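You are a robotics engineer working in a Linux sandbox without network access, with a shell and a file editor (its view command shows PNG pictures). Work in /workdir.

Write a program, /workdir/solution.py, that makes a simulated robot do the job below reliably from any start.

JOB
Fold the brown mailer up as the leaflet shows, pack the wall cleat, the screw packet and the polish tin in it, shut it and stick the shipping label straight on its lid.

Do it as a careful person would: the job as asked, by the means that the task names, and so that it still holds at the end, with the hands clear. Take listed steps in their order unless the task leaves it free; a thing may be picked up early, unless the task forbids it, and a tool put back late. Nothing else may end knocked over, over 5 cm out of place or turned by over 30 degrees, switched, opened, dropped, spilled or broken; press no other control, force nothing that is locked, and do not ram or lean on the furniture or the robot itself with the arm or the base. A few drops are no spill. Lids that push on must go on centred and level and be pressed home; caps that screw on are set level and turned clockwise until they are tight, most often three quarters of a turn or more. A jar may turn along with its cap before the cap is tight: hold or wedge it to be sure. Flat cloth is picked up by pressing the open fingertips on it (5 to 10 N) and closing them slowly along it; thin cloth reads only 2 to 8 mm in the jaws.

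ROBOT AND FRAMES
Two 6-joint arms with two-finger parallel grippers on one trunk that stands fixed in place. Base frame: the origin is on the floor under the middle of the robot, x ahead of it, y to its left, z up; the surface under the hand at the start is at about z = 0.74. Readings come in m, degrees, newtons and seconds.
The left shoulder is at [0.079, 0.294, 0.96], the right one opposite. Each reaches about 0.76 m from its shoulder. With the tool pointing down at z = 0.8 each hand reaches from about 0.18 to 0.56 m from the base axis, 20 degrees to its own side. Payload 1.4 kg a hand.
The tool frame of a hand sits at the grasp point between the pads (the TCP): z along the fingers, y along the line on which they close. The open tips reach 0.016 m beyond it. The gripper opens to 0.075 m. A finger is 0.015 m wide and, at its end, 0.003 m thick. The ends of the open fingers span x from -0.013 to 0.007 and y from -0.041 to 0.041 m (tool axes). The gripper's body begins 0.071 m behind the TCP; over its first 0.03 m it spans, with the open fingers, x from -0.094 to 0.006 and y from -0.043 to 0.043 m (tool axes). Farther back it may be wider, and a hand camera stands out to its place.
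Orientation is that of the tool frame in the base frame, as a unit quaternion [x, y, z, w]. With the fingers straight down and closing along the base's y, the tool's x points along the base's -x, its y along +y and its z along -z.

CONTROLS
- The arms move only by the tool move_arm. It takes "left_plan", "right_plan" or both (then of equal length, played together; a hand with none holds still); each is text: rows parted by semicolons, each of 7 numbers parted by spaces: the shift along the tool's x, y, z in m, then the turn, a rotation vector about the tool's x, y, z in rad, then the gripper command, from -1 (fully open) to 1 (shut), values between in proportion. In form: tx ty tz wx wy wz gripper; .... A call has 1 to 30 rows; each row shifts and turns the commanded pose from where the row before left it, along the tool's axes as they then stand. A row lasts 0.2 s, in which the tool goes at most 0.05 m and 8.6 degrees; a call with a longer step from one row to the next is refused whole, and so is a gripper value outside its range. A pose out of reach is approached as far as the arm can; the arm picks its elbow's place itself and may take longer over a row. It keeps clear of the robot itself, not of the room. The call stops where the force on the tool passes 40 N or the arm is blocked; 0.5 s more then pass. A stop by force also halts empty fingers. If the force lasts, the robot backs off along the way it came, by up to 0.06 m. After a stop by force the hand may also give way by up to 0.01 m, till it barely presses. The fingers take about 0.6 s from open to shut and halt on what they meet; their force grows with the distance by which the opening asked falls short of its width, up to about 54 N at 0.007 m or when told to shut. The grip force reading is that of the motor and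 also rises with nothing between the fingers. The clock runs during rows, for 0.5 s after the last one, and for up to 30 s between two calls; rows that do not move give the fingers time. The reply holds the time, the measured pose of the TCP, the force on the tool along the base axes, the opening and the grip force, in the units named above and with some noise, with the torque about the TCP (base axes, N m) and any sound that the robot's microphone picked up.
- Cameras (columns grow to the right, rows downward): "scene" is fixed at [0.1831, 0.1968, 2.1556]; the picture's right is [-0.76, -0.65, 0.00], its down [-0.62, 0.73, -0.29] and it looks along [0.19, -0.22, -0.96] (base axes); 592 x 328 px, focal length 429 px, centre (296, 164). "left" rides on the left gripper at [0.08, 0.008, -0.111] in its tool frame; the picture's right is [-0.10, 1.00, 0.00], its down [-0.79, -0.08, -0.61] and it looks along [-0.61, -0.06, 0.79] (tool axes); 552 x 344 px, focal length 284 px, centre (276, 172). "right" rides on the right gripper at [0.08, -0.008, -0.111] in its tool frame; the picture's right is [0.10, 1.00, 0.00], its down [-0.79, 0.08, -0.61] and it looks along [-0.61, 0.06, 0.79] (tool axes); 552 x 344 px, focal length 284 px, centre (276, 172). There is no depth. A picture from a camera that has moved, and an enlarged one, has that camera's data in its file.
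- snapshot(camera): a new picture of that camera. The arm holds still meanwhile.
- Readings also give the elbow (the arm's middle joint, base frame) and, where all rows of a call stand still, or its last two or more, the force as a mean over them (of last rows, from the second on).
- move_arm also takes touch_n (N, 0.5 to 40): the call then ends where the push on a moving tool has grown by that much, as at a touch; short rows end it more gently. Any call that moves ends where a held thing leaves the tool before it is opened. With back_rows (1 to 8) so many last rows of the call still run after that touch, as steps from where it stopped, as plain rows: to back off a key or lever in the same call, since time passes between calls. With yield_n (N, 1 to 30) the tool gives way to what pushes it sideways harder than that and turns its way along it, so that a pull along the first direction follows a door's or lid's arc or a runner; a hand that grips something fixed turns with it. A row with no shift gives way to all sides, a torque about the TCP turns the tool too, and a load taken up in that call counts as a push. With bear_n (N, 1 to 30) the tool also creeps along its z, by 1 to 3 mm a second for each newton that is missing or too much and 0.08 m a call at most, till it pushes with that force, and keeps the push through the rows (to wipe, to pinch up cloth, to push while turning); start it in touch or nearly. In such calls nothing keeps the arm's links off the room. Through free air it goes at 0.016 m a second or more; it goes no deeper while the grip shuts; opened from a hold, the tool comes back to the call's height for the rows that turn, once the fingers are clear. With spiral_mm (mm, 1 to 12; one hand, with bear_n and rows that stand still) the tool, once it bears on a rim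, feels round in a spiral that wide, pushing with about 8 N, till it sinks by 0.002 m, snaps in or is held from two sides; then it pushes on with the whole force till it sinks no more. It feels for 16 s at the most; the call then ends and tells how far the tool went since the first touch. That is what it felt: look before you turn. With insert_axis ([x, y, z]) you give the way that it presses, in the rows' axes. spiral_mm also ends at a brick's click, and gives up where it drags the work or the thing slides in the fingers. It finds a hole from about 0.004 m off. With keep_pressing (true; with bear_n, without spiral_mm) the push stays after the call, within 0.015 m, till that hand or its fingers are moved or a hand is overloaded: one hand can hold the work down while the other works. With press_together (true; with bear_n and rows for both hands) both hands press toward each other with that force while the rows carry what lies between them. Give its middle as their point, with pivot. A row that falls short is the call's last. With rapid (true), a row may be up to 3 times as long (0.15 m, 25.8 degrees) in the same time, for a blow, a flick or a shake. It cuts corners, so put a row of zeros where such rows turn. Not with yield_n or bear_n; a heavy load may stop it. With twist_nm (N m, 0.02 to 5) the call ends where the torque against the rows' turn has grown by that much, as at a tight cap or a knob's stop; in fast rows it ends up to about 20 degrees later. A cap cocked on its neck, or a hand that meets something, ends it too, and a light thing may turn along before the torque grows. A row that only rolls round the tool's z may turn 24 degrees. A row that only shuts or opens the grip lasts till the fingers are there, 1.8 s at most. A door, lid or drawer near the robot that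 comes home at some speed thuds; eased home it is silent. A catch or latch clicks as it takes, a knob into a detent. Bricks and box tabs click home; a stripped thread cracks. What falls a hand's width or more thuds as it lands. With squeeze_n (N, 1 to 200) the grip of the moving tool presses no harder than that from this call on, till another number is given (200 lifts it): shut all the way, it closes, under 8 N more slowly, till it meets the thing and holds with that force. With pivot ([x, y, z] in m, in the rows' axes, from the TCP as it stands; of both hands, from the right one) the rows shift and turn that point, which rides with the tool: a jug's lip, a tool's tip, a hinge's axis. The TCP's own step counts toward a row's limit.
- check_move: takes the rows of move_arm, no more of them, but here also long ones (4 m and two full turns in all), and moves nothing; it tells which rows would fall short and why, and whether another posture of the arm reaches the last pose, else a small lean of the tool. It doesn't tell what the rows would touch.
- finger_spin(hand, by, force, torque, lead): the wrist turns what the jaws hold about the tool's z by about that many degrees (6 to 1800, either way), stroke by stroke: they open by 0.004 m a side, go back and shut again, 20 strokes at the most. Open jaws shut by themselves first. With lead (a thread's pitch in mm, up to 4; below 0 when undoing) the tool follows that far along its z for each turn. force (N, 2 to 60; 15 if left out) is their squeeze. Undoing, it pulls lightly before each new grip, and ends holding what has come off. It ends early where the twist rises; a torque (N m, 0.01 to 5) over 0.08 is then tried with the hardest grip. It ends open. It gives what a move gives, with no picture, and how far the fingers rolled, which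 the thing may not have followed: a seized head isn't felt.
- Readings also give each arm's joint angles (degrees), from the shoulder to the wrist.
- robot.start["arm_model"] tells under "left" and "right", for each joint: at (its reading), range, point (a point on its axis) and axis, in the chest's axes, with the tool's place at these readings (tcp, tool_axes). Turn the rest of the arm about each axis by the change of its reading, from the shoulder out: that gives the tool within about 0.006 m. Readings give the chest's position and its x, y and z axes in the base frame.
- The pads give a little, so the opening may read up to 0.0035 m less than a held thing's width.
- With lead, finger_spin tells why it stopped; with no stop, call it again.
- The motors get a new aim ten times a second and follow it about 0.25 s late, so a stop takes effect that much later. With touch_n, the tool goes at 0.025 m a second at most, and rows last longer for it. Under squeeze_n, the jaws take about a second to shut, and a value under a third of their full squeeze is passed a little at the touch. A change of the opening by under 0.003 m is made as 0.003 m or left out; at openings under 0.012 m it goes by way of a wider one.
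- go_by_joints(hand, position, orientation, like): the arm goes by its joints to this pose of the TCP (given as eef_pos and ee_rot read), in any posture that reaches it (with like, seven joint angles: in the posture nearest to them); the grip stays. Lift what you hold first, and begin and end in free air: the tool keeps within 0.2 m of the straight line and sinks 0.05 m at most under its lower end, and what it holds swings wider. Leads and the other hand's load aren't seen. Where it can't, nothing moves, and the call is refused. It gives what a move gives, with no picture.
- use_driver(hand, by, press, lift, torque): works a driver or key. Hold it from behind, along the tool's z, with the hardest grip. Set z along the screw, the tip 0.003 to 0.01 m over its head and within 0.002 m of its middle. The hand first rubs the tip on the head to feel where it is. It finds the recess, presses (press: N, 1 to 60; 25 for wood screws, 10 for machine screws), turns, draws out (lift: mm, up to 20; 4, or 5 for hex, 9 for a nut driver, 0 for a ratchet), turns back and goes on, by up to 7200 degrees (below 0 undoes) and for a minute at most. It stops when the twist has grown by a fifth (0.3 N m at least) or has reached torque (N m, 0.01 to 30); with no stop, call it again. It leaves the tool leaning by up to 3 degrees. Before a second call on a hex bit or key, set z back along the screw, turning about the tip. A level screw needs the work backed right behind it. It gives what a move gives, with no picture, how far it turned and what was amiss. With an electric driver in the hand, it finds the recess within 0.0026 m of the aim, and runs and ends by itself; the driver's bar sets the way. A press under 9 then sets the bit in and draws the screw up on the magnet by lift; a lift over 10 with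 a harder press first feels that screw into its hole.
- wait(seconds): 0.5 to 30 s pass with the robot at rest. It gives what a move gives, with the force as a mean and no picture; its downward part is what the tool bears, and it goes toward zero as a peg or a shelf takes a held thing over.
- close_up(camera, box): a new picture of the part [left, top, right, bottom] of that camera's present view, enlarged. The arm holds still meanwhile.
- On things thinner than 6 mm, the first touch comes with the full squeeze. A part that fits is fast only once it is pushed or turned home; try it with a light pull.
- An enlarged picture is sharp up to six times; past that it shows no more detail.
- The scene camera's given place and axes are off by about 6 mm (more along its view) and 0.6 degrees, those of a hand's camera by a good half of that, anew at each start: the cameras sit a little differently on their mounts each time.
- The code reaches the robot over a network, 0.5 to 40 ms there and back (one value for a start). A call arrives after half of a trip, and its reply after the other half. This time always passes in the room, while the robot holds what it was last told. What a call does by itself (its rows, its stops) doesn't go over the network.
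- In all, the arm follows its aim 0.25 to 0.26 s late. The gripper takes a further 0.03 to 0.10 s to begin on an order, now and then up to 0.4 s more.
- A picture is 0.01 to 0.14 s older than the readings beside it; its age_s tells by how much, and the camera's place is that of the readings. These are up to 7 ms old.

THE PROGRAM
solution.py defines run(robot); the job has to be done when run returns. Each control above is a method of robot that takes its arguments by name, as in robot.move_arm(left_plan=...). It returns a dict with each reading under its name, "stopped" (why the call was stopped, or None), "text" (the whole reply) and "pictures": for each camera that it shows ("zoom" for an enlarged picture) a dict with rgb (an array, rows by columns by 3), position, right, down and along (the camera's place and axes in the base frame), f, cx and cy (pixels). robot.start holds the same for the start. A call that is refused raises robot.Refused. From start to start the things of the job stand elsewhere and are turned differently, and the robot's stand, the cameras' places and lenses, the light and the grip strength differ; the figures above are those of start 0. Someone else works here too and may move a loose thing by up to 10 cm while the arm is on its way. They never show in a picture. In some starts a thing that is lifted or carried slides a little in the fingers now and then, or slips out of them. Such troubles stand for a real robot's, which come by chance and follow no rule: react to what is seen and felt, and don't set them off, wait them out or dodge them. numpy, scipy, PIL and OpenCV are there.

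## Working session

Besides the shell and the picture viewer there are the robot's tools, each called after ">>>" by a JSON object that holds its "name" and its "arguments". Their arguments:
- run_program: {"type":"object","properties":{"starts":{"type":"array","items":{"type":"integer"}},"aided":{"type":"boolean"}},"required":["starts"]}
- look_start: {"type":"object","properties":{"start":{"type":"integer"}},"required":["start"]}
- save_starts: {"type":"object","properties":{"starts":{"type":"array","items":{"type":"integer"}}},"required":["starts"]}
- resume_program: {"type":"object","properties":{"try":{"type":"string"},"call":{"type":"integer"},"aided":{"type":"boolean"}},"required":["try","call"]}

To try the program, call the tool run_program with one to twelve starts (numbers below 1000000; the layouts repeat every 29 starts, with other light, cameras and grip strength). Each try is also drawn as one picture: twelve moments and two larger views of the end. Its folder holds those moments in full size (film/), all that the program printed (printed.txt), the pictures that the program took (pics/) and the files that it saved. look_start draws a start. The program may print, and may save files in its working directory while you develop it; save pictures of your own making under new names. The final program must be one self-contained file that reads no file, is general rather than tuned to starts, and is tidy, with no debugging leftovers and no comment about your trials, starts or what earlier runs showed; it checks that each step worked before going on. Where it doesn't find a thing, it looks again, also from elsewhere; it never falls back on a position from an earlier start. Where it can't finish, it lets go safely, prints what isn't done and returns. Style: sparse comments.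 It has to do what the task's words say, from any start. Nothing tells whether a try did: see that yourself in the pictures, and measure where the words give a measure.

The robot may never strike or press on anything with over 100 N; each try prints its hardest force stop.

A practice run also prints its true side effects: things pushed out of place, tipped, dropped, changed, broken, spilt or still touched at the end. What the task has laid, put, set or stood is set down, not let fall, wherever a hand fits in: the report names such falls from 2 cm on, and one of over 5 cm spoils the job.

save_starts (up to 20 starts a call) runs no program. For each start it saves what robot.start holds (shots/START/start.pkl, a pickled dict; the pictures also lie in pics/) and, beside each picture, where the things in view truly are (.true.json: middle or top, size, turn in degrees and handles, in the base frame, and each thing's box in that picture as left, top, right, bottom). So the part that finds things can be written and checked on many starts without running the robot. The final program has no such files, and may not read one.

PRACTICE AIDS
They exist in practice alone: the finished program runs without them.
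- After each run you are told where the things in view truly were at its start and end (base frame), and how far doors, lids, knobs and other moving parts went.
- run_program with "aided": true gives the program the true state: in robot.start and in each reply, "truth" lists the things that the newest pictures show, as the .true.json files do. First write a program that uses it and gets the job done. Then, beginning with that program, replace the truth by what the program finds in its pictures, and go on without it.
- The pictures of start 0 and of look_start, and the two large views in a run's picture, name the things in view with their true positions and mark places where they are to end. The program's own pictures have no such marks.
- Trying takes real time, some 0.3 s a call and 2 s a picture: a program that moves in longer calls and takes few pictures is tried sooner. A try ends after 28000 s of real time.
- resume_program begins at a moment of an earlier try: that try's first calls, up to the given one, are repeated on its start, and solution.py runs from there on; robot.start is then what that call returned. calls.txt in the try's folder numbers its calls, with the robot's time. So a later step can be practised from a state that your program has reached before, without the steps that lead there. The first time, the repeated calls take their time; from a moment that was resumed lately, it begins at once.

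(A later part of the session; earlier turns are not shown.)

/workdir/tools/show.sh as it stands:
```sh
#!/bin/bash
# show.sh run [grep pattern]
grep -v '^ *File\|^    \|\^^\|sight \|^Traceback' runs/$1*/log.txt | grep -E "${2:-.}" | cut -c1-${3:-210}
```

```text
truly, at the start (base frame, m): brown mailer middle [0.292, -0.035, 0.741], turned -84.0 degrees; wall cleat middle [0.231, 0.339, 0.748], turned 93.0 degrees; brown mailer inside top [0.296, -0.034, 0.743], turned -84.0 degrees; screw packet middle [0.437, 0.225, 0.748], turned 112.0 degrees; polish tin middle [0.393, 0.343, 0.748], turned -48.0 degrees; shipping label middle [0.402, -0.331, 0.815], turned -116.0 degrees; brown mailer right outer wall middle [0.306, -0.172, 0.741], turned to 0.0 degrees (shut 90.0, open 0.0); brown mailer back wall middle [0.392, -0.025, 0.741], turned to -0.0 degrees (shut 90.0, open 0.0); brown mailer right back ear middle [0.404, -0.153, 0.741], turned to 0.0 degrees (shut 90.0, open 0.0); brown mailer right wall top middle [0.31, -0.21, 0.741], turned to 0.0 degrees (shut 90.0, open 0.0); brown mailer front wall middle [0.193, -0.045, 0.741], turned to 0.0 degrees (shut 90.0, open 0.0); brown mailer right front ear middle [0.207, -0.174, 0.741], turned to -0.0 degrees (shut 90.0, open 0.0); brown mailer right inner wall middle [0.314, -0.247, 0.741], turned to 0.0 degrees (shut 90.0, open 0.0); brown mailer left inner wall middle [0.27, 0.177, 0.741], turned to 0.0 degrees (shut 90.0, open 0.0); brown mailer left wall top middle [0.274, 0.14, 0.741], turned to 0.0 degrees (shut 90.0, open 0.0); brown mailer right lid wing middle [0.503, -0.132, 0.741], turned to 0.0 degrees (shut 90.0, open 0.0)
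truly, at the end (base frame, m): brown mailer middle [0.287, -0.003, 0.742], turned -92.0 degrees; wall cleat middle [0.282, 0.32, 0.748], turned 91.0 degrees; brown mailer inside top [0.291, -0.004, 0.743], turned -92.0 degrees; screw packet middle [0.473, 0.347, 0.748], turned 91.0 degrees; polish tin middle [0.393, 0.343, 0.748], turned -48.0 degrees; shipping label middle [0.402, -0.331, 0.815], turned -116.0 degrees; brown mailer right inner wall middle [0.279, -0.216, 0.742], turned to 0.0 degrees (shut 90.0, open 0.0); label feeder middle [0.432, -0.345, 0.777], turned -116.0 degrees; brown mailer left inner wall middle [0.294, 0.21, 0.742], turned to 0.0 degrees (shut 90.0, open 0.0); brown mailer right wall top middle [0.28, -0.179, 0.742], turned to 0.0 degrees (shut 90.0, open 0.0); brown mailer left wall top middle [0.293, 0.172, 0.742], turned to 0.0 degrees (shut 90.0, open 0.0); brown mailer right outer wall middle [0.282, -0.141, 0.742], turned to 0.0 degrees (shut 90.0, open 0.0); brown mailer left outer wall middle [0.291, 0.134, 0.742], turned to -0.0 degrees (shut 90.0, open 0.0); brown mailer right front ear middle [0.183, -0.129, 0.742], turned to 0.0 degrees (shut 90.0, open 0.0); brown mailer right back ear middle [0.381, -0.136, 0.742], turned to 0.1 degrees (shut 90.0, open 0.0); brown mailer left front ear middle [0.192, 0.129, 0.742], turned to 0.1 degrees (shut 90.0, open 0.0)
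truly, parts that move: brown mailer right outer wall turns from 90 (shut) to 0 (open) degrees: 0 at the start, 0 to 0 on the way, 0 at the end; brown mailer back wall turns from 90 (shut) to 0 (open) degrees: -0 at the start, -0 to -0 on the way, -0 at the end; brown mailer right back ear turns from 90 (shut) to 0 (open) degrees: 0 at the start, 0 to 0.2 on the way, 0.1 at the end; brown mailer right wall top turns from 90 (shut) to 0 (open) degrees: 0 at the start, 0 to 0 on the way, 0 at the end; brown mailer front wall turns from 90 (shut) to 0 (open) degrees: 0 at the start, 0 to 0 on the way, 0 at the end; brown mailer right front ear turns from 90 (shut) to 0 (open) degrees: -0 at the start, -0 to -0 on the way, 0 at the end; brown mailer right inner wall turns from 90 (shut) to 0 (open) degrees: 0 at the start, 0 to 0 on the way, 0 at the end; brown mailer left inner wall turns from 90 (shut) to 0 (open) degrees: 0 at the start, 0 to 0 on the way, 0 at the end
DONE 259

start 14: the program ran to its end; ended at 729 s after 444 calls; force stops 0; side effects: none; picture: runs/091_start14/film.png
truly, at the start (base frame, m): brown mailer middle [0.339, 0.052, 0.741], turned -116.0 degrees; wall cleat middle [0.228, 0.311, 0.748], turned -141.0 degrees; brown mailer inside top [0.343, 0.05, 0.743], turned -116.0 degrees; screw packet middle [0.509, 0.37, 0.748], turned -59.0 degrees; polish tin middle [0.509, 0.192, 0.748], turned -177.0 degrees; shipping label middle [0.248, -0.387, 0.815], turned -108.0 degrees; brown mailer right outer wall middle [0.278, -0.072, 0.741], turned to 0.0 degrees (shut 90.0, open 0.0); brown mailer right wall top middle [0.262, -0.106, 0.741], turned to 0.0 degrees (shut 90.0, open 0.0); brown mailer right front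 ear middle [0.193, -0.021, 0.741], turned to -0.0 degrees (shut 90.0, open 0.0); brown mailer right inner wall middle [0.245, -0.14, 0.741], turned to 0.0 degrees (shut 90.0, open 0.0); brown mailer left front ear middle [0.308, 0.211, 0.741], turned to -0.0 degrees (shut 90.0, open 0.0); brown mailer right back ear middle [0.371, -0.108, 0.741], turned to 0.0 degrees (shut 90.0, open 0.0); brown mailer front wall middle [0.25, 0.096, 0.741], turned to 0.0 degrees (shut 90.0, open 0.0); brown mailer left outer wall middle [0.4, 0.175, 0.741], turned to 0.0 degrees (shut 90.0, open 0.0); brown mailer left wall top middle [0.417, 0.209, 0.741], turned to 0.0 degrees (shut 90.0, open 0.0); brown mailer left inner wall middle [0.433, 0.243, 0.741], turned to 0.0 degrees (shut 90.0, open 0.0)
truly, at the end (base frame, m): brown mailer middle [0.334, -0.025, 0.742], turned -94.0 degrees; wall cleat middle [0.302, 0.405, 0.748], turned -91.0 degrees; brown mailer inside top [0.338, -0.025, 0.743], turned -94.0 degrees; screw packet middle [0.509, 0.37, 0.748], turned -59.0 degrees; polish tin middle [0.289, 0.337, 0.748], turned 94.0 degrees; shipping label middle [0.248, -0.387, 0.815], turned -108.0 degrees; label feeder middle [0.28, -0.397, 0.777], turned -108.0 degrees; brown mailer right inner wall middle [0.318, -0.238, 0.742], turned to 0.0 degrees (shut 90.0, open 0.0); brown mailer right wall top middle [0.321, -0.2, 0.742], turned to 0.0 degrees (shut 90.0, open 0.0); brown mailer left inner wall middle [0.349, 0.187, 0.742], turned to 0.0 degrees (shut 90.0, open 0.0); brown mailer right outer wall middle [0.324, -0.163, 0.742], turned to 0.0 degrees (shut 90.0, open 0.0); brown mailer right front ear middle [0.226, -0.147, 0.742], turned to 0.0 degrees (shut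 90.0, open 0.0); brown mailer left wall top middle [0.347, 0.15, 0.742], turned to 0.0 degrees (shut 90.0, open 0.0); brown mailer left front ear middle [0.245, 0.111, 0.742], turned to 0.0 degrees (shut 90.0, open 0.0); brown mailer left outer wall middle [0.344, 0.113, 0.742], turned to -0.0 degrees (shut 90.0, open 0.0); brown mailer right back ear middle [0.423, -0.161, 0.742], turned to 0.1 degrees (shut 90.0, open 0.0)
truly, parts that move: brown mailer right outer wall turns from 90 (shut) to 0 (open) degrees: 0 at the start, 0 to 0 on the way, 0 at the end; brown mailer right wall top turns from 90 (shut) to 0 (open) degrees: 0 at the start, 0 to 0 on the way, 0 at the end; brown mailer right front ear turns from 90 (shut) to 0 (open) degrees: -0 at the start, -0 to -0 on the way, 0 at the end; brown mailer right inner wall turns from 90 (shut) to 0 (open) degrees: 0 at the start, 0 to 0 on the way, 0 at the end; brown mailer left front ear turns from 90 (shut) to 0 (open) degrees: -0 at the start, -0 to -0 on the way, 0 at the end; brown mailer right back ear turns from 90 (shut) to 0 (open) degrees: 0 at the start, 0 to 0.1 on the way, 0.1 at the end; brown mailer front wall turns from 90 (shut) to 0 (open) degrees: 0 at the start, 0 to 0 on the way, 0 at the end; brown mailer left outer wall turns from 90 (shut) to 0 (open) degrees: 0 at the start, 0 to 0 on the way, -0 at the end
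FAILED lay_out 441 Trouble('the flat mailer does not get to where it can be folded')

start 19: the program ran to its end; ended at 725 s after 432 calls; force stops 0; side effects: none; picture: runs/091_start19/film.png
truly, at the start (base frame, m): brown mailer middle [0.347, 0.007, 0.741], turned -119.0 degrees; wall cleat middle [0.266, 0.359, 0.748], turned -53.0 degrees; brown mailer inside top [0.35, 0.005, 0.743], turned -119.0 degrees; screw packet middle [0.591, 0.237, 0.748], turned 155.0 degrees; polish tin middle [0.472, 0.348, 0.748], turned -30.0 degrees; shipping label middle [0.394, -0.358, 0.815], turned -76.0 degrees; brown mailer right outer wall middle [0.28, -0.114, 0.741], turned to 0.0 degrees (shut 90.0, open 0.0); brown mailer right back ear middle [0.37, -0.154, 0.741], turned to 0.0 degrees (shut 90.0, open 0.0); brown mailer right wall top middle [0.261, -0.147, 0.741], turned to 0.0 degrees (shut 90.0, open 0.0); brown mailer back wall middle [0.434, -0.042, 0.741], turned to -0.0 degrees (shut 90.0, open 0.0); brown mailer right inner wall middle [0.243, -0.179, 0.741], turned to 0.0 degrees (shut 90.0, open 0.0); brown mailer right front ear middle [0.197, -0.058, 0.741], turned to -0.0 degrees (shut 90.0, open 0.0); brown mailer front wall middle [0.259, 0.055, 0.741], turned to 0.0 degrees (shut 90.0, open 0.0); brown mailer right lid wing middle [0.464, -0.193, 0.741], turned to 0.0 degrees (shut 90.0, open 0.0); brown mailer lid middle [0.52, -0.089, 0.741], turned to -0.0 degrees (shut 90.0, open 0.0); brown mailer left outer wall middle [0.414, 0.128, 0.741], turned to 0.0 degrees (shut 90.0, open 0.0)
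truly, at the end (base frame, m): brown mailer middle [0.347, -0.024, 0.742], turned -93.0 degrees; wall cleat middle [0.294, 0.404, 0.748], turned -90.0 degrees; brown mailer inside top [0.351, -0.024, 0.743], turned -93.0 degrees; screw packet middle [0.591, 0.237, 0.748], turned 155.0 degrees; polish tin middle [0.472, 0.348, 0.748], turned -30.0 degrees; shipping label middle [0.394, -0.358, 0.815], turned -76.0 degrees; label feeder middle [0.426, -0.35, 0.777], turned -76.0 degrees; brown mailer right inner wall middle [0.334, -0.236, 0.742], turned to 0.0 degrees (shut 90.0, open 0.0); brown mailer right wall top middle [0.336, -0.199, 0.742], turned to 0.0 degrees (shut 90.0, open 0.0); brown mailer left inner wall middle [0.36, 0.189, 0.742], turned to 0.0 degrees (shut 90.0, open 0.0); brown mailer right outer wall middle [0.339, -0.161, 0.742], turned to 0.0 degrees (shut 90.0, open 0.0); brown mailer right front ear middle [0.241, -0.147, 0.742], turned to 0.1 degrees (shut 90.0, open 0.0); brown mailer left wall top middle [0.357, 0.152, 0.742], turned to 0.0 degrees (shut 90.0, open 0.0); brown mailer left front ear middle [0.256, 0.111, 0.742], turned to 0.0 degrees (shut 90.0, open 0.0); brown mailer left outer wall middle [0.355, 0.114, 0.742], turned to -0.0 degrees (shut 90.0, open 0.0); brown mailer right back ear middle [0.438, -0.159, 0.742], turned to 0.1 degrees (shut 90.0, open 0.0)
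truly, parts that move: brown mailer right outer wall turns from 90 (shut) to 0 (open) degrees: 0 at the start, 0 to 0 on the way, 0 at the end; brown mailer right back ear turns from 90 (shut) to 0 (open) degrees: 0 at the start, 0 to 0.2 on the way, 0.1 at the end; brown mailer right wall top turns from 90 (shut) to 0 (open) degrees: 0 at the start, 0 to 0 on the way, 0 at the end; brown mailer back wall turns from 90 (shut) to 0 (open) degrees: -0 at the start, -0.1 to -0 on the way, -0 at the end; brown mailer right inner wall turns from 90 (shut) to 0 (open) degrees: 0 at the start, 0 to 0 on the way, 0 at the end; brown mailer right front ear turns from 90 (shut) to 0 (open) degrees: -0 at the start, -0 to 0.1 on the way, 0.1 at the end; brown mailer front wall turns from 90 (shut) to 0 (open) degrees: 0 at the start, 0 to 0 on the way, 0 at the end; brown mailer right lid wing turns from 90 (shut) to 0 (open) degrees: 0 at the start, -0.1 to 0.2 on the way, -0 at the end
DONE 432

start 6: the program ran to its end; ended at 250 s after 177 calls; force stops 0; side effects: none; picture: runs/091_start6/film.png
truly, at the start (base frame, m): brown mailer middle [0.439, -0.043, 0.741], turned -123.0 degrees; wall cleat middle [0.388, 0.258, 0.748], turned 148.0 degrees; brown mailer inside top [0.442, -0.045, 0.743], turned -123.0 degrees; screw packet middle [0.686, 0.08, 0.748], turned -4.0 degrees; polish tin middle [0.572, 0.244, 0.748], turned -33.0 degrees; shipping label middle [0.56, -0.459, 0.815], turned -115.0 degrees; brown mailer front wall middle [0.355, 0.011, 0.741], turned to 0.0 degrees (shut 90.0, open 0.0); brown mailer left front ear middle [0.426, 0.119, 0.741], turned to -0.0 degrees (shut 90.0, open 0.0); brown mailer right front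 ear middle [0.286, -0.099, 0.741], turned to -0.0 degrees (shut 90.0, open 0.0); brown mailer right outer wall middle [0.364, -0.159, 0.741], turned to 0.0 degrees (shut 90.0, open 0.0); brown mailer right wall top middle [0.343, -0.191, 0.741], turned to 0.0 degrees (shut 90.0, open 0.0); brown mailer right inner wall middle [0.323, -0.222, 0.741], turned to 0.0 degrees (shut 90.0, open 0.0); brown mailer left outer wall middle [0.514, 0.073, 0.741], turned to 0.0 degrees (shut 90.0, open 0.0); brown mailer right back ear middle [0.452, -0.205, 0.741], turned to 0.0 degrees (shut 90.0, open 0.0); brown mailer left wall top middle [0.534, 0.105, 0.741], turned to 0.0 degrees (shut 90.0, open 0.0); brown mailer left inner wall middle [0.554, 0.136, 0.741], turned to 0.0 degrees (shut 90.0, open 0.0)
truly, at the end (base frame, m): brown mailer middle [0.439, -0.043, 0.741], turned -123.0 degrees; wall cleat middle [0.382, 0.306, 0.748], turned 91.0 degrees; brown mailer inside top [0.442, -0.045, 0.743], turned -123.0 degrees; screw packet middle [0.686, 0.08, 0.748], turned -4.0 degrees; polish tin middle [0.487, 0.293, 0.748], turned -3.0 degrees; shipping label middle [0.56, -0.459, 0.815], turned -115.0 degrees; brown mailer right inner wall middle [0.323, -0.222, 0.741], turned to 0.0 degrees (shut 90.0, open 0.0); brown mailer right wall top middle [0.343, -0.191, 0.741], turned to 0.0 degrees (shut 90.0, open 0.0); brown mailer right outer wall middle [0.364, -0.159, 0.741], turned to 0.0 degrees (shut 90.0, open 0.0); brown mailer right back ear middle [0.452, -0.205, 0.741], turned to 0.0 degrees (shut 90.0, open 0.0); brown mailer right front ear middle [0.286, -0.099, 0.741], turned to -0.0 degrees (shut 90.0, open 0.0); brown mailer left front ear middle [0.426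, 0.119, 0.741], turned to -0.0 degrees (shut 90.0, open 0.0); brown mailer right lid wing middle [0.542, -0.25, 0.741], turned to 0.0 degrees (shut 90.0, open 0.0); brown mailer front wall middle [0.355, 0.011, 0.741], turned to 0.0 degrees (shut 90.0, open 0.0); brown mailer back wall middle [0.523, -0.097, 0.741], turned to -0.0 degrees (shut 90.0, open 0.0); label feeder middle [0.59, -0.473, 0.777], turned -115.0 degrees
truly, parts that move: brown mailer front wall turns from 90 (shut) to 0 (open) degrees: 0 at the start, 0 to 0 on the way, 0 at the end; brown mailer left front ear turns from 90 (shut) to 0 (open) degrees: -0 at the start, -0 to -0 on the way, -0 at the end; brown mailer right front ear turns from 90 (shut) to 0 (open) degrees: -0 at the start, -0 to -0 on the way, -0 at the end; brown mailer right outer wall turns from 90 (shut) to 0 (open) degrees: 0 at the start, 0 to 0 on the way, 0 at the end; brown mailer right wall top turns from 90 (shut) to 0 (open) degrees: 0 at the start, 0 to 0 on the way, 0 at the end; brown mailer right inner wall turns from 90 (shut) to 0 (open) degrees: 0 at the start, 0 to 0 on the way, 0 at the end; brown mailer left outer wall turns from 90 (shut) to 0 (open) degrees: 0 at the start, 0 to 0 on the way, 0 at the end; brown mailer right back ear turns from 90 (shut) to 0 (open) degrees: 0 at the start, 0 to 0 on the way, 0 at the end
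FAILED lay_out 174 Trouble('the flat mailer does not get to where it can be folded')

start 24: the program ran to its end; ended at 269 s after 186 calls; force stops 0; side effects: none; picture: runs/091_start24/film.png
truly, at the start (base frame, m): brown mailer middle [0.387, -0.068, 0.741], turned -69.0 degrees; wall cleat middle [0.297, 0.239, 0.748], turned -107.0 degrees; brown mailer inside top [0.39, -0.067, 0.743], turned -69.0 degrees; screw packet middle [0.584, 0.215, 0.748], turned -124.0 degrees; polish tin middle [0.441, 0.295, 0.748], turned 49.0 degrees; shipping label middle [0.387, -0.387, 0.815], turned -110.0 degrees; brown mailer front wall middle [0.293, -0.103, 0.741], turned to 0.0 degrees (shut 90.0, open 0.0); brown mailer left inner wall middle [0.312, 0.132, 0.741], turned to 0.0 degrees (shut 90.0, open 0.0); brown mailer left wall top middle [0.325, 0.097, 0.741], turned to 0.0 degrees (shut 90.0, open 0.0); brown mailer left front ear middle [0.249, 0.018, 0.741], turned to -0.0 degrees (shut 90.0, open 0.0); brown mailer right front ear middle [0.34, -0.224, 0.741], turned to -0.0 degrees (shut 90.0, open 0.0); brown mailer left outer wall middle [0.338, 0.061, 0.741], turned to 0.0 degrees (shut 90.0, open 0.0); brown mailer left back ear middle [0.433, 0.088, 0.741], turned to 0.0 degrees (shut 90.0, open 0.0); brown mailer right outer wall middle [0.435, -0.197, 0.741], turned to 0.0 degrees (shut 90.0, open 0.0); brown mailer back wall middle [0.48, -0.033, 0.741], turned to -0.0 degrees (shut 90.0, open 0.0); brown mailer right wall top middle [0.449, -0.233, 0.741], turned to 0.0 degrees (shut 90.0, open 0.0)
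truly, at the end (base frame, m): brown mailer middle [0.367, 0.008, 0.742], turned -87.0 degrees; wall cleat middle [0.295, 0.355, 0.748], turned -90.0 degrees; brown mailer inside top [0.371, 0.008, 0.743], turned -87.0 degrees; screw packet middle [0.411, 0.355, 0.748], turned -91.0 degrees; polish tin middle [0.253, 0.288, 0.748], turned 20.0 degrees; shipping label middle [0.387, -0.387, 0.815], turned -110.0 degrees; label feeder middle [0.418, -0.399, 0.777], turned -110.0 degrees; brown mailer left inner wall middle [0.354, 0.22, 0.742], turned to 0.0 degrees (shut 90.0, open 0.0); brown mailer right inner wall middle [0.38, -0.205, 0.742], turned to 0.0 degrees (shut 90.0, open 0.0); brown mailer left wall top middle [0.356, 0.183, 0.742], turned to 0.0 degrees (shut 90.0, open 0.0); brown mailer right wall top middle [0.377, -0.168, 0.742], turned to 0.0 degrees (shut 90.0, open 0.0); brown mailer right front ear middle [0.276, -0.128, 0.742], turned to 0.0 degrees (shut 90.0, open 0.0); brown mailer left front ear middle [0.261, 0.131, 0.742], turned to 0.0 degrees (shut 90.0, open 0.0); brown mailer left outer wall middle [0.359, 0.145, 0.742], turned to -0.0 degrees (shut 90.0, open 0.0); brown mailer right outer wall middle [0.375, -0.13, 0.742], turned to -0.0 degrees (shut 90.0, open 0.0); brown mailer left back ear middle [0.458, 0.143, 0.742], turned to 0.1 degrees (shut 90.0, open 0.0)
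truly, parts that move: brown mailer front wall turns from 90 (shut) to 0 (open) degrees: 0 at the start, 0 to 0 on the way, 0 at the end; brown mailer left inner wall turns from 90 (shut) to 0 (open) degrees: 0 at the start, 0 to 0 on the way, 0 at the end; brown mailer left wall top turns from 90 (shut) to 0 (open) degrees: 0 at the start, 0 to 0 on the way, 0 at the end; brown mailer left front ear turns from 90 (shut) to 0 (open) degrees: -0 at the start, -0 to -0 on the way, 0 at the end; brown mailer right front ear turns from 90 (shut) to 0 (open) degrees: -0 at the start, -0 to -0 on the way, 0 at the end; brown mailer left outer wall turns from 90 (shut) to 0 (open) degrees: 0 at the start, 0 to 0 on the way, -0 at the end; brown mailer left back ear turns from 90 (shut) to 0 (open) degrees: 0 at the start, 0 to 0.1 on the way, 0.1 at the end; brown mailer right outer wall turns from 90 (shut) to 0 (open) degrees: 0 at the start, 0 to 0 on the way, -0 at the end
DONE 186

start 27: the program ran to its end; ended at 273 s after 181 calls; force stops 0; side effects: none; picture: runs/091_start27/film.png
truly, at the start (base frame, m): brown mailer middle [0.403, 0.02, 0.741], turned -111.0 degrees; wall cleat middle [0.582, 0.336, 0.748], turned -78.0 degrees; brown mailer inside top [0.406, 0.018, 0.743], turned -111.0 degrees; screw packet middle [0.66, 0.194, 0.748], turned 4.0 degrees; polish tin middle [0.323, 0.38, 0.748], turned -65.0 degrees; shipping label middle [0.343, -0.327, 0.815], turned -105.0 degrees; brown mailer right outer wall middle [0.352, -0.109, 0.741], turned to 0.0 degrees (shut 90.0, open 0.0); brown mailer right front ear middle [0.263, -0.065, 0.741], turned to -0.0 degrees (shut 90.0, open 0.0); brown mailer right wall top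 middle [0.338, -0.144, 0.741], turned to 0.0 degrees (shut 90.0, open 0.0); brown mailer right inner wall middle [0.325, -0.179, 0.741], turned to 0.0 degrees (shut 90.0, open 0.0); brown mailer right back ear middle [0.447, -0.137, 0.741], turned to 0.0 degrees (shut 90.0, open 0.0); brown mailer front wall middle [0.31, 0.056, 0.741], turned to 0.0 degrees (shut 90.0, open 0.0); brown mailer left front ear middle [0.358, 0.176, 0.741], turned to -0.0 degrees (shut 90.0, open 0.0); brown mailer back wall middle [0.496, -0.017, 0.741], turned to -0.0 degrees (shut 90.0, open 0.0); brown mailer left outer wall middle [0.453, 0.148, 0.741], turned to 0.0 degrees (shut 90.0, open 0.0); label feeder middle [0.375, -0.335, 0.777], turned -105.0 degrees
truly, at the end (base frame, m): brown mailer middle [0.367, 0.002, 0.742], turned -90.0 degrees; wall cleat middle [0.335, 0.405, 0.748], turned -89.0 degrees; brown mailer inside top [0.371, 0.002, 0.743], turned -90.0 degrees; screw packet middle [0.556, 0.297, 0.748], turned 8.0 degrees; polish tin middle [0.288, 0.31, 0.748], turned -71.0 degrees; shipping label middle [0.343, -0.327, 0.815], turned -105.0 degrees; label feeder middle [0.375, -0.335, 0.777], turned -105.0 degrees; brown mailer right inner wall middle [0.367, -0.212, 0.742], turned to 0.0 degrees (shut 90.0, open 0.0); brown mailer left inner wall middle [0.368, 0.215, 0.742], turned to -0.0 degrees (shut 90.0, open 0.0); brown mailer right wall top middle [0.367, -0.174, 0.742], turned to 0.0 degrees (shut 90.0, open 0.0); brown mailer left wall top middle [0.368, 0.177, 0.742], turned to 0.2 degrees (shut 90.0, open 0.0); brown mailer left front ear middle [0.269, 0.131, 0.742], turned to 0.0 degrees (shut 90.0, open 0.0); brown mailer right front ear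 middle [0.268, -0.128, 0.742], turned to 0.0 degrees (shut 90.0, open 0.0); brown mailer right outer wall middle [0.367, -0.136, 0.742], turned to 0.0 degrees (shut 90.0, open 0.0); brown mailer left outer wall middle [0.368, 0.14, 0.742], turned to 0.0 degrees (shut 90.0, open 0.0); brown mailer right back ear middle [0.466, -0.128, 0.742], turned to 0.1 degrees (shut 90.0, open 0.0)
truly, parts that move: brown mailer right outer wall turns from 90 (shut) to 0 (open) degrees: 0 at the start, 0 to 0 on the way, 0 at the end; brown mailer right front ear turns from 90 (shut) to 0 (open) degrees: -0 at the start, -0 to -0 on the way, 0 at the end; brown mailer right wall top turns from 90 (shut) to 0 (open) degrees: 0 at the start, 0 to 0 on the way, 0 at the end; brown mailer right inner wall turns from 90 (shut) to 0 (open) degrees: 0 at the start, 0 to 0 on the way, 0 at the end; brown mailer right back ear turns from 90 (shut) to 0 (open) degrees: 0 at the start, 0 to 0.1 on the way, 0.1 at the end; brown mailer front wall turns from 90 (shut) to 0 (open) degrees: 0 at the start, -0.1 to 0 on the way, -0.1 at the end; brown mailer left front ear turns from 90 (shut) to 0 (open) degrees: -0 at the start, -0.2 to -0 on the way, 0 at the end; brown mailer back wall turns from 90 (shut) to 0 (open) degrees: -0 at the start, -0 to 0.1 on the way, 0 at the end
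DONE 181
```

```bash
cd /workdir && for s in 5 11 15; do echo == $s; tools/show.sh 091_start$s 'steer|shove|  end|seen|Looking' 175 | cut -c1-175 | awk 'NR<=22' | sed 's/the force on the tool.*//'; done
```

```text
== 5
[40] seen [539.  -94.7] 79.6 0.88 | (538 -93 80 0) 
[53] seen [539.  -94.7] 79.6 0.89 | (538 -93 80 0) 
[75] seen [539.  -94.7] 79.6 0.89 | (538 -93 80 0) 
[96] seen [539.  -94.7] 79.6 0.88 | (538 -93 80 0) 
[96] steer wing 1 wing -1 19 36 [439.7  60. ] -177.8
[104] shove 21 [-1.4  0.5 -1.3] [-3.1  2.9  9.9] 39 [ 1.4 -1.3 -1.5] [-2.  -0.3  0.2] [-8.7 -5.  22.9] 39 [2.  1.4 0.2]
Looking again, as stopped in row 3 (right hand): 
[117] seen [539.  -94.7] 79.6 0.88 | (538 -93 80 0) 
[117] steer wing 1 wing -1 19 36 [439.7  60. ] -177.8
[125] shove 21 [-0.6  0.4 -1. ] [-3.5  2.5  7.7] 39 [ 0.3 -1.6 -0.5] [-1.9 -0.5 -0.1] [-10.4  -5.8  27.2] 39 [2.7 2.  0.7]
Looking again, as stopped in row 3 (right hand): 
[138] seen [539.  -94.7] 79.6 0.88 | (538 -93 80 0) 
[138] steer wing 1 wing -1 19 36 [439.7  60. ] -177.8
[145] shove 21 [-1.6  2.4 -1. ] [-0.7  0.7  6.8] 39 [0. 0. 0.] [-2.3 -0.4 -0.1] [-10.3  -3.6  25.8] 39 [1.4 1.5 0.5]
Looking again, as stopped in row 3 (right hand): 
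[158] seen [539.  -94.7] 79.6 0.88 | (538 -93 80 0) 
[158] steer wing 1 wing -1 19 36 [439.7  60. ] -177.8
[166] shove 21 [-0.9 -0.1 -0.9] [-0.8  2.1  7.5] 39 [ 0.4 -1.7 -0.7] [-2.8 -0.8 -0.2] [-15.   -5.2  31.4] 39 [ 2.3  0.8 -0.2]
Looking again, as stopped in row 3 (right hand): 
[179] seen [539.  -94.7] 79.6 0.90 | (538 -93 80 0) 
[179] steer wing 1 wing -1 19 36 [439.7  60. ] -177.8
[187] shove 21 [-2.9  1.9 -1.1] [-3.8  2.4  7.9] 39 [0. 0. 0.] [-3.4 -1.2 -0.1] [-11.7  -4.4  29.1] 39 [ 0.4  0.7 -0.4]
== 11
[40] seen [491.4 -75. ] 62.4 0.85 | (490 -72 62 0) 
[50] seen [491.3 -75. ] 62.4 0.86 | (490 -72 62 0) 
[70] seen [491.4 -75. ] 62.4 0.85 | (490 -72 62 0) 
[90] seen [491.4 -75. ] 62.4 0.85 | (490 -72 62 0) 
[90] steer tuck 1 wing -1 19 28 [374.4 -46.8] -38.8
[98] shove 21 [-1.9  0.5 -0.1] [-8.9  9.3 25.3] 39 [ 1.8 -0.7  1.3] [-1.1 -0.3 -0.1] [-3.1 -6.8 18.8] 39 [0.6 1.8 0.3]
Looking again, as stopped in row 3 (left hand): 
[111] seen [491.4 -75. ] 62.4 0.83 | (490 -72 62 0) 
[111] steer tuck 1 wing -1 19 28 [374.4 -46.8] -38.8
[119] shove 21 [-1.5  0.3 -0.4] [-8.4  7.8 27. ] 39 [ 2.2 -2.   1.3] [-1.5 -0.7 -0.1] [-1.9 -7.6 20.4] 39 [1.3 2.3 0.2]
Looking again, as stopped in row 3 (left hand): 
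[132] seen [491.3 -75. ] 62.4 0.85 | (490 -72 62 0) 
[132] steer tuck 1 wing -1 19 28 [374.4 -46.8] -38.8
[140] shove 21 [-2.5  0.9 -0.3] [-6.8  5.6 21. ] 39 [ 1.2 -1.2  1. ] [-1.7 -0.7  0.2] [-2.6 -5.1 13.6] 39 [1.3 2.1 0.5]
Looking again, as stopped in row 3 (left hand): 
[153] seen [491.4 -75. ] 62.4 0.84 | (490 -72 62 0) 
[153] steer tuck 1 wing -1 19 28 [374.4 -46.8] -38.8
[161] shove 21 [-2.6  1.5 -0.2] [-8.2  6.5 20.3] 39 [ 1.2 -1.3  1.1] [-2.2 -0.3 -0. ] [-4.  -4.7 14.4] 39 [0.6 2.1 0.6]
Looking again, as stopped in row 3 (left hand): 
[174] seen [491.4 -75. ] 62.4 0.83 | (490 -72 62 0) 
[174] steer tuck 1 wing -1 19 28 [374.4 -46.8] -38.8
[182] shove 21 [-2.1  0.5 -0.5] [-8.8  8.6 25.1] 39 [ 1.7 -0.6  0.8] [-1.  -0.5 -0. ] [-2.  -6.9 14.2] 39 [0.9 2.5 0.2]
== 15
[40] seen [439.7  -9.6] 155.3 0.76 | (439 -10 156 0) 
[58] seen [439.7  -9.6] 155.3 0.75 | (439 -10 156 0) 
[78] seen [439.8  -9.6] 155.3 0.75 | (439 -10 156 0) 
[99] seen [439.8  -9.6] 155.3 0.75 | (439 -10 156 0) 
Looking again, as the screw packet is not firmly in the fingers
[115] seen [439.7  -9.6] 155.3 0.75 | (439 -10 156 0) 
[135] seen [439.8  -9.6] 155.3 0.76 | (439 -10 156 0) 
[135] steer front -1 wing -1 18 22 [354.9 -16.5] -107.9
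[142] shove 20 [-0.9  0.7 -1. ] [ 2.2 -1.8 10.7] 39 [0. 0. 0.] [-0.5 -0.5 -0.3] [-3.4 -1.  10. ] 27 [ 0.5  0.8 -1.5]
Looking again, as a pose was out of reach
[165] seen [512.2  -7.3] 136.4 0.05 | (389 -53 -97 0) 
```

```bash
cd /workdir && for s in 17 6 14 19 8; do echo == $s; tools/show.sh 091_start$s 'steer|shove|  end|seen|Looking' 165 | uniq -f1 | awk 'NR<=19' | sed 's/the force on the tool.*//'; done; tools/show.sh 091_start11 'steer|shove|  end|seen|Looking' 150 | tail -9
```

```text
== 17
[36] seen [ 440.3 -207.2] -98.3 0.80 | (441 -206 -98 0) 
[46] seen [ 440.3 -207.1] -98.3 0.80 | (441 -206 -98 0) 
Looking again, as the left hand does not reach the screw packet
[50] seen [ 440.3 -207.1] -98.3 0.80 | (441 -206 -98 0) 
Looking again, as the left hand does not reach the screw packet
[54] seen [ 440.3 -207.1] -98.3 0.80 | (441 -206 -98 0) 
Looking again, as the left hand does not reach the screw packet
[58] seen [ 440.3 -207.1] -98.3 0.80 | (441 -206 -98 0) 
Looking again, as the left hand does not reach the screw packet
[62] seen [ 440.3 -207.1] -98.3 0.79 | (441 -206 -98 0) 
Looking again, as the left hand does not reach the screw packet
[66] seen [ 440.3 -207.1] -98.3 0.80 | (441 -206 -98 0) 
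Looking again, as the left hand does not reach the screw packet
[70] seen [ 440.3 -207.1] -98.3 0.80 | (441 -206 -98 0) 
Looking again, as the left hand does not reach the screw packet
[74] seen [ 440.3 -207.2] -98.3 0.79 | (441 -206 -98 0) 
Looking again, as the left hand does not reach the screw packet
[78] seen [ 440.3 -207.2] -98.3 0.80 | (441 -206 -98 0) 
Looking again, as the left hand does not reach the screw packet
== 6
[40] seen [438.7 -45. ] -122.8 0.86 | (439 -43 -123 0) 
[50] seen [438.8 -45. ] -122.8 0.85 | (439 -43 -123 0) 
[70] seen [438.8 -45. ] -122.8 0.86 | (439 -43 -123 0) 
[90] seen [438.7 -45. ] -122.8 0.87 | (439 -43 -123 0) 
Looking again, as the left hand does not reach the screw packet
[94] seen [438.7 -45. ] -122.8 0.86 | (439 -43 -123 0) 
Looking again, as the left hand does not reach the screw packet
[98] seen [438.8 -45. ] -122.8 0.86 | (439 -43 -123 0) 
Looking again, as the left hand does not reach the screw packet
[102] seen [438.8 -45. ] -122.8 0.86 | (439 -43 -123 0) 
Looking again, as the left hand does not reach the screw packet
[106] seen [438.7 -45. ] -122.8 0.86 | (439 -43 -123 0) 
Looking again, as the left hand does not reach the screw packet
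[110] seen [438.7 -45. ] -122.8 0.86 | (439 -43 -123 0) 
Looking again, as the left hand does not reach the screw packet
[114] seen [438.8 -45. ] -122.8 0.86 | (439 -43 -123 0) 
Looking again, as the left hand does not reach the screw packet
[118] seen [438.7 -45. ] -122.8 0.87 | (439 -43 -123 0) 
Looking again, as the left hand does not reach the screw packet
== 14
[40] seen [339.1  50.8] -116.0 0.95 | (339 52 -116 0) 
[50] seen [339.1  50.8] -116.0 0.94 | (339 52 -116 0) 
[56] shove 3 [-0.4  0.7 -0.1] [1.  0.8 7.8] 15 [0. 0. 0.]
[57]   end [24.2  6.7  1.8] [-1.8 -2.1  1. ]
[63] seen [339.1  50.8] -116.0 0.94 | (339 52 -116 0) 
[70] shove 3 [-2.2  0.1 -0.8] [ 0.5 -1.9 12.6] 3 [ 0.6  0.7 -1.5]
[71]   end [21.8 -0.2 -0.6] [-3.   0.5  1.8]
[77] seen [339.1  50.8] -116.0 0.94 | (339 52 -116 0) 
[84] shove 3 [-0.9  0.1 -2.5] [ 1.7 -0.1  7. ] 15 [ 1.3 -1.1 -1.5]
[85]   end [20.3 -1.2 -0.6] [-6.9  0.4  1.4]
[91] seen [339.1  50.8] -116.0 0.95 | (339 52 -116 0) 
[112] seen [339.1  50.8] -116.0 0.96 | (339 52 -116 0) 
[133] seen [339.1  50.8] -116.0 0.95 | (339 52 -116 0) 
[133] steer wing -1 wing 1 8 8 [315.  -0.] -90.0
[141] shove 10 [-0.1  0.3 -2.2] [ 2.6 -1.1 10.3] 15 [ 2.  -0.1 -1.9] [-0.7  0.  -1.8] [-3.1 -1.1  6.3] 15 [ 0.7 -0.7 -2. ]
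[143]   end [  1.4 -13.5  -1.6] [ 0.5 -9.7  6.5] [6.8 2.2 0.6] [-1.   5.6  9.6]
[152] seen [316.1  -9.3] -95.6 0.97 | (316 -8 -96 0) 
[152] steer wing -1 wing 1 2 2 [315.  -0.] -90.0
[160] shove 4 [-2.1  0.5 -1.8] [-4.5  2.7  6.4] 15 [ 0.8 -0.3 -1.6] [-2.4 -1.2 -1.8] [1.6 0.6 7.7] 15 [-0.2  0.4 -2. ]
== 19
[40] seen [345.2   7.6] -119.2 0.97 | (347 7 -119 0) 
[71] steer wing -1 wing 1 8 8 [330.  -0.] -90.0
[79] shove 10 [-0.1  0.1 -0.9] [-3.1  1.   7.4] 15 [ 1.4 -0.1 -2. ] [-1.8 -0.8 -1.5] [-3.1 -0.9  5.8] 15 [ 1.   1.7 -0.4]
[81]   end [ 5.7 -6.3 -0.8] [-0.3 -5.8  5.5] [8.  0.2 1.4] [-1.7  4.   8. ]
[88] seen [317.5  -7.7] -111.7 0.86 | (319 -8 -112 0) 
[88] steer wing -1 wing 1 5 5 [330.   0.] -90.0
[96] shove 7 [-1.3  0.3 -1. ] [-0.8  0.2  7.7] 15 [ 1.2  0.8 -2. ] [-1.5 -1.1 -1.9] [-0.2 -0.1  6.3] 15 [ 0.7  0.9 -1.5]
[97]   end [ 6.6 -7.  -0.7] [-0.4 -6.5  4.5] [12.2  3.2  1.4] [2.8 5.2 7.7]
[106] seen [339.9 -32.1] -98.0 0.97 | (341 -33 -98 0) 
[106] steer wing -1 wing 1 4 4 [330.  -0.] -90.0
[114] shove 6 [-1.4  0.7 -1.2] [-4.4  2.3  8. ] 15 [-0.8  0.4 -2.1] [-1.  -0.5 -1.8] [ 0.5 -0.4  8.2] 15 [ 0.4  1.9 -1.7]
[115]   end [ 7.5 -3.7 -0.7] [-1.9 -4.9  4.5] [ 6.4  0.5 -0.2] [-4.   2.2  8.2]
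[122] seen [348.9 -30.5] -93.1 0.90 | (350 -31 -93 0) 
[122] steer wing -1 wing 1 3 3 [330.   0.] -90.0
[130] shove 5 [-0.4 -0.6 -1.2] [ 3.  -1.1  9.7] 15 [ 1.  -0.5 -2.8] [-2.4 -2.5 -2. ] [-1.1 -0.5  7.2] 15 [ 0.   0.  -1.5]
[131]   end [ 8.6 -4.5 -1.1] [-0.1 -4.4  4.3] [ 4.4  1.3 -0.5] [0.9 5.5 8.2]
[138] seen [349.1 -25.8] -93.6 0.90 | (350 -26 -94 0) 
[138] steer wing -1 wing 1 3 3 [330.   0.] -90.0
[145] shove 5 [-0.   0.3 -1.4] [ 2.7 -1.2 10.3] 15 [ 0.4  0.3 -2.4] [-2.  -1.5 -1.6] [-4.1 -1.3  5.7] 15 [0. 0. 0.]
== 8
[40] seen [542.8  28.9] 130.7 0.84 | (543 27 131 0) 
[50] seen [542.8  28.9] 130.8 0.86 | (543 27 131 0) 
[60] shove 4 [-5.9  2.  -3.9] [-0.8 -0.2 12.9] 27 [20.6 -0.3 -8.2]
[61]   end [ 61.9 -19.2  37.2] [ 5.  -6.8 19.1]
[67] seen [542.8  28.9] 130.8 0.84 | (543 27 131 0) 
Looking again, as the screw packet is no longer where it was
[76] seen [542.9  28.9] 130.8 0.86 | (543 27 131 0) 
Looking again, as the screw packet is no longer where it was
[85] seen [542.8  29. ] 130.8 0.87 | (543 27 131 0) 
[97] shove 4 [-10.7   2.5 -11.3] [ 1.  -0.5  1.9] 27 [10.6  1.2 -6.2]
Looking again, as stopped in row 3 (left hand): 
[106] seen [542.9  28.9] 130.8 0.86 | (543 27 131 0) 
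[126] seen [542.9  29. ] 130.7 0.86 | (543 27 131 0) 
[126] steer front 1 wing -1 6 26 [471.9  40.2] 158.5
[135] shove 8 [-1.4  0.8 -2.4] [-4.5  0.5  8.2] 15 [ 0.6  0.1 -3.6] [-1.2 -1.  -1.7] [ 1.7 -0.4  9. ] 27 [-0.8  0.6 -1.9]
[136]   end [13.5 -7.  -1.4] [ 4.5 -7.9  5.8] [ 6.9 -2.6 -0.9] [-8.1  1.5  4.7]
[145] seen [492.7  34.4] 156.4 0.78 | (492 32 156 0) 
[145] steer front 1 wing -1 2 22 [481.   36.5] 162.0
[154] shove 4 [-1.3  0.6 -1.5] [-3.8  1.6  9.3] 15 [ 1.4 -0.2 -2.6] [-0.3 -0.9 -1.5] [-0.4 -0.2  7.6] 27 [-0.1  1.  -2. ]
Looking again, as stopped in row 4 (left hand): the force on the tool passed its limit at 45 N (the readings are from after the stop); the commanded p
[517] seen [322.7 -96.9] -13.2 0.65 | (321 -94 -13 0) 
[517] steer tuck -1 front 1 17 19 [352.3 -26.2] -84.1
[525] shove 19 [-1.5  0.3 -0.5] [-1.9  4.6 16.5] 39 [ 1.5 -1.7  0.1] [-0.3 -0.9 -1.3] [-3.5 -1.2  6.3] 3 [ 0.3  1.1 -1.9]
Looking again, as stopped in row 4 (left hand): the force on the tool passed its limit at 47 N (the readings are from after the stop); the commanded p
[538] seen [322.6 -96.9] -13.2 0.66 | (321 -94 -13 0) 
[538] steer tuck -1 front 1 17 19 [352.3 -26.2] -84.1
[546] shove 19 [ 0.1 -0.1 -0.1] [-2.   2.7  9.3] 39 [ 1.5 -1.9  0.2] [ 0.  -0.6 -1.1] [-3.5 -0.7  6.9] 3 [ 0.6  1.7 -1.9]
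Looking again, as stopped in row 4 (left hand): the force on the tool passed its limit at 52 N (the readings are from after the stop); the commanded p
```

```bash
cd /workdir && cat /tmp/sv.py; sed -n '/^def following/,/^def between/p' src_088/h_pack.py
```

```text
import re,glob,numpy as np
for f in sorted(glob.glob('/workdir/runs/0[89]*_start*/log.txt')):
    L=open(f).read().split('\n'); last=None
    for i,l in enumerate(L):
        m=re.search(r'seen .*\| \((\S+) (\S+) (\S+) ',l)
        if m: last=[float(v) for v in m.groups()]
        if ' shove ' in l and l.count('[')>5 and last:
            leans=re.findall(r'\] (\d+) \[',l)
            if ' end ' not in L[i+1]: continue
            e=re.search(r'\[([^\[\]]*)\] (\S+)$',L[i+1]); want=[float(v) for v in e[1].split()]+[float(e[2])]
            nx=next((re.search(r'seen .*\| \((\S+) (\S+) (\S+) ',k) for k in L[i+1:] if ' seen ' in k),None)
            if not nx: continue
            got=[float(v) for v in nx.groups()]; w=lambda a:(a+180)%360-180
            turn=w(want[2]-last[2]); dist=np.hypot(want[0]-last[0],want[1]-last[1])
            F=re.findall(r'\[([^\[\]]*)\]',L[i+1])
            print(f.split('/')[3][:11],l.split()[0],leans,'turn %4.0f dist %3.0f | err %4.0f %4.0f'%(turn,dist,w(got[2]-want[2]),np.hypot(got[0]-want[0],got[1]-want[1])),'|',F[2],'|',F[4])
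def following(rig, hand, points, mailer, presses):
    """The longest run of poses, all leaning alike, that puts a hand's shut fingers on these points; and its merit."""
    best = ([], 0)
    for yaw, (lean, roll) in itertools.product((-20, -50, 10), presses):
        poses = [tool(leaning(SIDE[hand] * yaw, lean) @ turn(EZ, SIDE[hand] * roll), point, CORNER) for point in points]
        rooms = list(itertools.takewhile(lambda room: room > 7, (rig.ease(hand, T, mailer, 0) for T in poses)))
        merit = min(rooms + [36]) / 12 - lean / 30 - abs(roll) / 90
        if len(rooms) + merit > len(best[0]) + best[1]:
            best = (poses[:len(rooms)], merit)
    return best


def shove(rig, route, holds, mailer=None, presses=PRESSES, force=4):
    """Presses fingertips on a thing and slides it along as much of a route as they can follow.

    Each of the holds names a spot on the thing for one hand or for both; the best one is used."""
    best = (-np.inf, None)
    for hold in holds:
        paths, merits = zip(*[following(rig, hand, [apply(T, spot) for T in route], mailer, presses)
                              for hand, spot in hold.items()])
        stages = list(itertools.takewhile(lambda poses: len(poses) == 1 or apart(rig, *poses) > 30, zip(*paths)))
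        score = len(stages) + min(merits) - (100 * norm(hold['left'][:2]) if len(hold) == 1 else 0)
        if len(stages) > 1 and score > best[0]:
            best = (score, dict(zip(hold, zip(*stages))))
    paths = best[1]
    if paths is None:
        raise Trouble('no hand reaches the thing to slide it')

    def dragging(hand, A, B):
        way = unit(B[:3, 3] - A[:3, 3] - EZ * 0.2 * MM)
        return shifted(rig.arm[hand].pushing(shifted(B, way * 5 * MM), force * (0.9 * way - EZ), CORNER), EZ * extra[hand][2])

    extra = {}
    for hand, path in paths.items():
        travel(rig, hand, shifted(path[0], EZ * 0.04), mailer, 0)
        extra[hand] = settle(rig, hand, shifted(path[0], EZ * 0.008), 0)
    bear_down(rig, {hand: path[0] for hand, path in paths.items()}, extra, force)
    dbg_note('shove', len(paths['left']), len(route), *[((apply(rig.where(h), TIP) - apply(p[0], TIP)) * 1000, rig.force(h), round(np.degrees(np.arccos(-p[0][2, 2]))), extra[h] * 1000) for h, p in paths.items()])
    rig.move({hand: [dragging(hand, A, B) for A, B in zip(path, path[1:])] for hand, path in paths.items()}, step=0.011, rest=1)
    dbg_note('  end', *[((apply(rig.where(h), TIP) - apply(p[-1], TIP)) * 1000, rig.force(h)) for h, p in paths.items()], route[len(paths['left']) - 1][:2, 3] * 1000, heading(route[len(paths['left']) - 1]))
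    rig.move({hand: [shifted(rig.where(hand), EZ * 0.06)] for hand in paths}, step=0.015)
    for hand in paths:
        travel(rig, hand, parked(hand), mailer, JAW)


def two_holds(middle, reach, angles):
    return [{hand: middle + SIDE[hand] * reach * vec(cosd(a), sind(a), 0) for hand in HANDS} for a in angles]


def move_box(rig, mailer, place):
    side = Side(rig, mailer, 'right')
    grip_wall(side)
    slide(rig, mailer, place, 'right')
    let_go(side, 0.04, 0.085)
    side.go(parked('right'))


def locate_items(rig, names, mailer):
    """Finds items from above or with the left hand's camera, which moves on while one stays hidden."""
    bench, missing = rig.bench, list(names)
    for aside in (vec(0, 0, 0), vec(-0.01, -0.14, 0.01), vec(0.07, 0.04, 0), vec(-0.06, 0.02, 0)):
        travel(rig, 'left', shifted(parked('left'), aside), mailer, JAW)
        views = [rig.look('left'), rig.look('scene')]
        for name in list(missing):
            place, fit = max((find_item(view, name, bench) for view in views), key=lambda found: found[1])
            dbg_item(rig, name, place, fit)
            if fit > SURE:
                if norm(place[:3, 3] - bench.sightings.get(name, 0)) > 0.006:  # else a closer look may know better
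                    bench.items[name], bench.sightings[name] = place, place[:3, 3]
                missing.remove(name)
        if not missing:
            return
    raise Trouble(f'the {missing[0]} is not to be seen')


def look_closely(rig, name, T, mailer):
    """Looks at an item from above a pose of the left hand, and tells whether it showed."""
    place = rig.bench.items[name]
    travel(rig, 'left', shifted(T, EZ * 0.07 + T[:3, 0] * 0.025), mailer, JAW)
    seen, fit = find_item(rig.look('left'), name, rig.bench)
    dbg_item(rig, name, seen, fit)
    if fit > SURE:
        rig.bench.items[name] = seen
        if norm(seen[:3, 3] - place[:3, 3]) > 0.015:
            raise Trouble(f'the {name} is no longer where it was')
    return fit > SURE


def lower_round(rig, name, T, jaw):
    """Brings the open fingers down round an item, stepping aside where one lands on it; returns their shift from T."""
    extra = settle(rig, 'left', shifted(T, EZ * 0.022), jaw, 3 * MM)
    for _ in range(3):
        for height in (12, 7, 3):
            rig.go('left', shifted(T, extra + EZ * height * MM), step=0.006, rest=2)
            dbg_note('  lower', height, (apply(rig.where('left'), TIP) - apply(T, TIP)) * 1000, rig.force('left'), np.cross(T[:3, 1], EZ) @ rig.reply['left_ft_torque'])
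            if rig.force('left')[2] > 12:
                break
        else:
            return extra
        blocked = np.sign(np.cross(T[:3, 1], EZ) @ rig.reply['left_ft_torque'])
        rig.go('left', shifted(T, extra + EZ * 0.022), step=0.01)
        extra = extra + T[:3, 1] * blocked * 6 * MM
        rig.go('left', shifted(T, extra + EZ * 0.022), rest=1)
    raise Trouble(f'the fingers do not get down round the {name}')


def pick(rig, name, T, mailer):
    """Grips an item with the left hand, whose pose T is set right by a last look and returned."""
    width, before = ITEMS[name][0] * MM, rig.bench.items[name]
    if not look_closely(rig, name, T, mailer):
        raise Trouble(f'the {name} does not show from close by')
    place, ground = rig.bench.items[name], Ground(others(rig.bench, name) + lying(mailer))
    twist = 0 if name == 'polish tin' else wrap(heading(place) - heading(before), 180)
    T = tool(turn(EZ, twist) @ T[:3, :3], place[:3, 3] + EZ * MM)
    jaw = min(width + next((play for play in (0.03, 0.025) if grasp_room(rig, name, T, mailer, ground, play) > 20), 0.02), JAW)
    extra = lower_round(rig, name, T, jaw)
    for roll in (0, 4, -4):  # a finger that is off the table slides up the cleat's bevel
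        bear_down(rig, {'left': about(apply(T, TIP), T[:3, 0], roll) @ T}, {'left': extra}, 3.5)
        dbg_note('low', (apply(rig.where('left'), TIP) - apply(T, TIP)) * 1000, rig.force('left'))
        if apply(rig.where('left'), TIP)[2] > TABLE + 0.006:
            raise Trouble(f'the fingers do not get down round the {name}')
        rig.go('left', (rig.goal('left'), 0), rest=6, squeeze_n=30)
        dbg_note('held', rig.width('left') * 1000)
        if not is_held(rig, name):
            break
        if rig.width('left') > width - 3 * MM:
            rig.laden = True
            return T
        rig.go('left', (rig.goal('left'), jaw), rest=3)
    raise Trouble(f'the {name} is not firmly in the fingers')


def is_held(rig, name):
    return rig.grip['left'] == 1 and -8 < rig.width('left') / MM - ITEMS[name][0] < 3


def set_down(rig, name, T, mailer):
    travel(rig, 'left', shifted(T, EZ * 0.035), mailer)
    extra = settle(rig, 'left', shifted(T, EZ * 0.012), 0, 3 * MM)
    rig.go('left', shifted(T, extra + EZ * 2 * MM), step=0.005, rest=1)
    dbg_note('set', (apply(rig.where('left'), TIP) - apply(T, TIP)) * 1000, rig.force('left'))
    rig.laden = False
    rig.go('left', (rig.goal('left'), ITEMS[name][0] * MM + 0.016), rest=3, squeeze_n=200)
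    rig.go('left', shifted(T, extra + EZ * 0.06), step=0.015)


def carry(rig, name, grasp, mailer, goal=None):
    """Takes an item to a place on the table or, with no place given, into the box; failing that, back."""
    T = pick(rig, name, grasp[0], mailer)
    try:
        rig.go('left', shifted(T, EZ * 0.01), shifted(T, EZ * 0.035), step=0.012)
        if goal is None:
            put_in(rig, mailer, name, grasp[1])
        else:
            set_down(rig, name, tool(leaning(heading(goal) - 90, grasp[1]), goal[:3, 3] + EZ * MM), mailer)
    except Trouble:
        if is_held(rig, name):
            rig.go('left', shifted(rig.where('left'), EZ * (0.03 if goal is not None else 0.09)), step=0.015)
            set_down(rig, name, T, mailer)
        raise


def rearrange(rig, mailer, name, grasp, goal):
    """Carries an item to a place or, with no grasp, drags it by some shifts."""
    dbg_note('stage', name, goal[:2, 3] * 1000 if grasp else goal[-1] * 1000)
    if grasp:
        return carry(rig, name, grasp, mailer, goal)
    for T in following(rig, 'left', [rig.bench.items[name][:3, 3] + EZ * THICK], mailer, PRESSES)[0]:
        look_closely(rig, name, T, mailer)
    route = [shifted(rig.bench.items[name], shift) for shift in [np.zeros(3)] + goal]
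    shove(rig, route, [{'left': vec(0, share * ITEMS[name][1] * MM, THICK)} for share in (0, -0.3, 0.3)], mailer)


def put_in(rig, mailer, name, lean):
    x, y, yaw, tilt = BERTHS[name]
    level = mailer.place[:3, :3] @ leaning(90 - yaw, lean)
    R = turn(mailer.way(1, 0), tilt) @ level
    width = ITEMS[name][0]

    def raised(z):
        return tool(R, mailer.at(x, y - z * np.tan(np.radians(tilt)), 3 + z + width / 2 * sind(tilt)))

    gate, rim = tool(level, mailer.at(-250, -20, 120)), shifted(raised(105), mailer.way(-70, -10) * MM)
    travel(rig, 'left', gate, mailer)
    rig.go('left', rim, raised(95), step=0.03, rest=1)
    extra = settle(rig, 'left', raised(28), 0)
    rig.go('left', shifted(raised(2), extra), step=0.007, rest=1)
    dbg_note('down', tipat(rig, mailer, 'left'), rig.force('left'), extra * 1000, rig.width('left') * 1000)
    rig.laden = False
    rig.go('left', (shifted(raised(2), extra), (width + 6 + tilt / 4) * MM), rest=3, squeeze_n=200)
    rig.go('left', shifted(raised(25), extra), step=0.01)
    rig.go('left', raised(95), rim, gate, step=0.03)
    travel(rig, 'left', parked('left'), mailer, JAW)


def share_in_box(view, mailer, name):
    """How much of an item's face the camera sees on the box's floor."""
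    step = 2 * MM
    floor = apply(mailer.place, grid((-0.095, -0.062), (0.095, 0.062), step, THICK))
    area = cv2.contourArea(np.float32(item_outline(name)[:, :2]))
    return view.sample(np.float32(item_mask(view, name)), view.project(floor), 0).sum() * step ** 2 / area


def is_packed(rig, mailer, name):
    share = share_in_box(rig.zoom(rim_points(mailer)[RIM_PANEL == 0], 0.04), mailer, name)
    dbg_note('in box', name, round(share, 2))
    return share > 0.3
```

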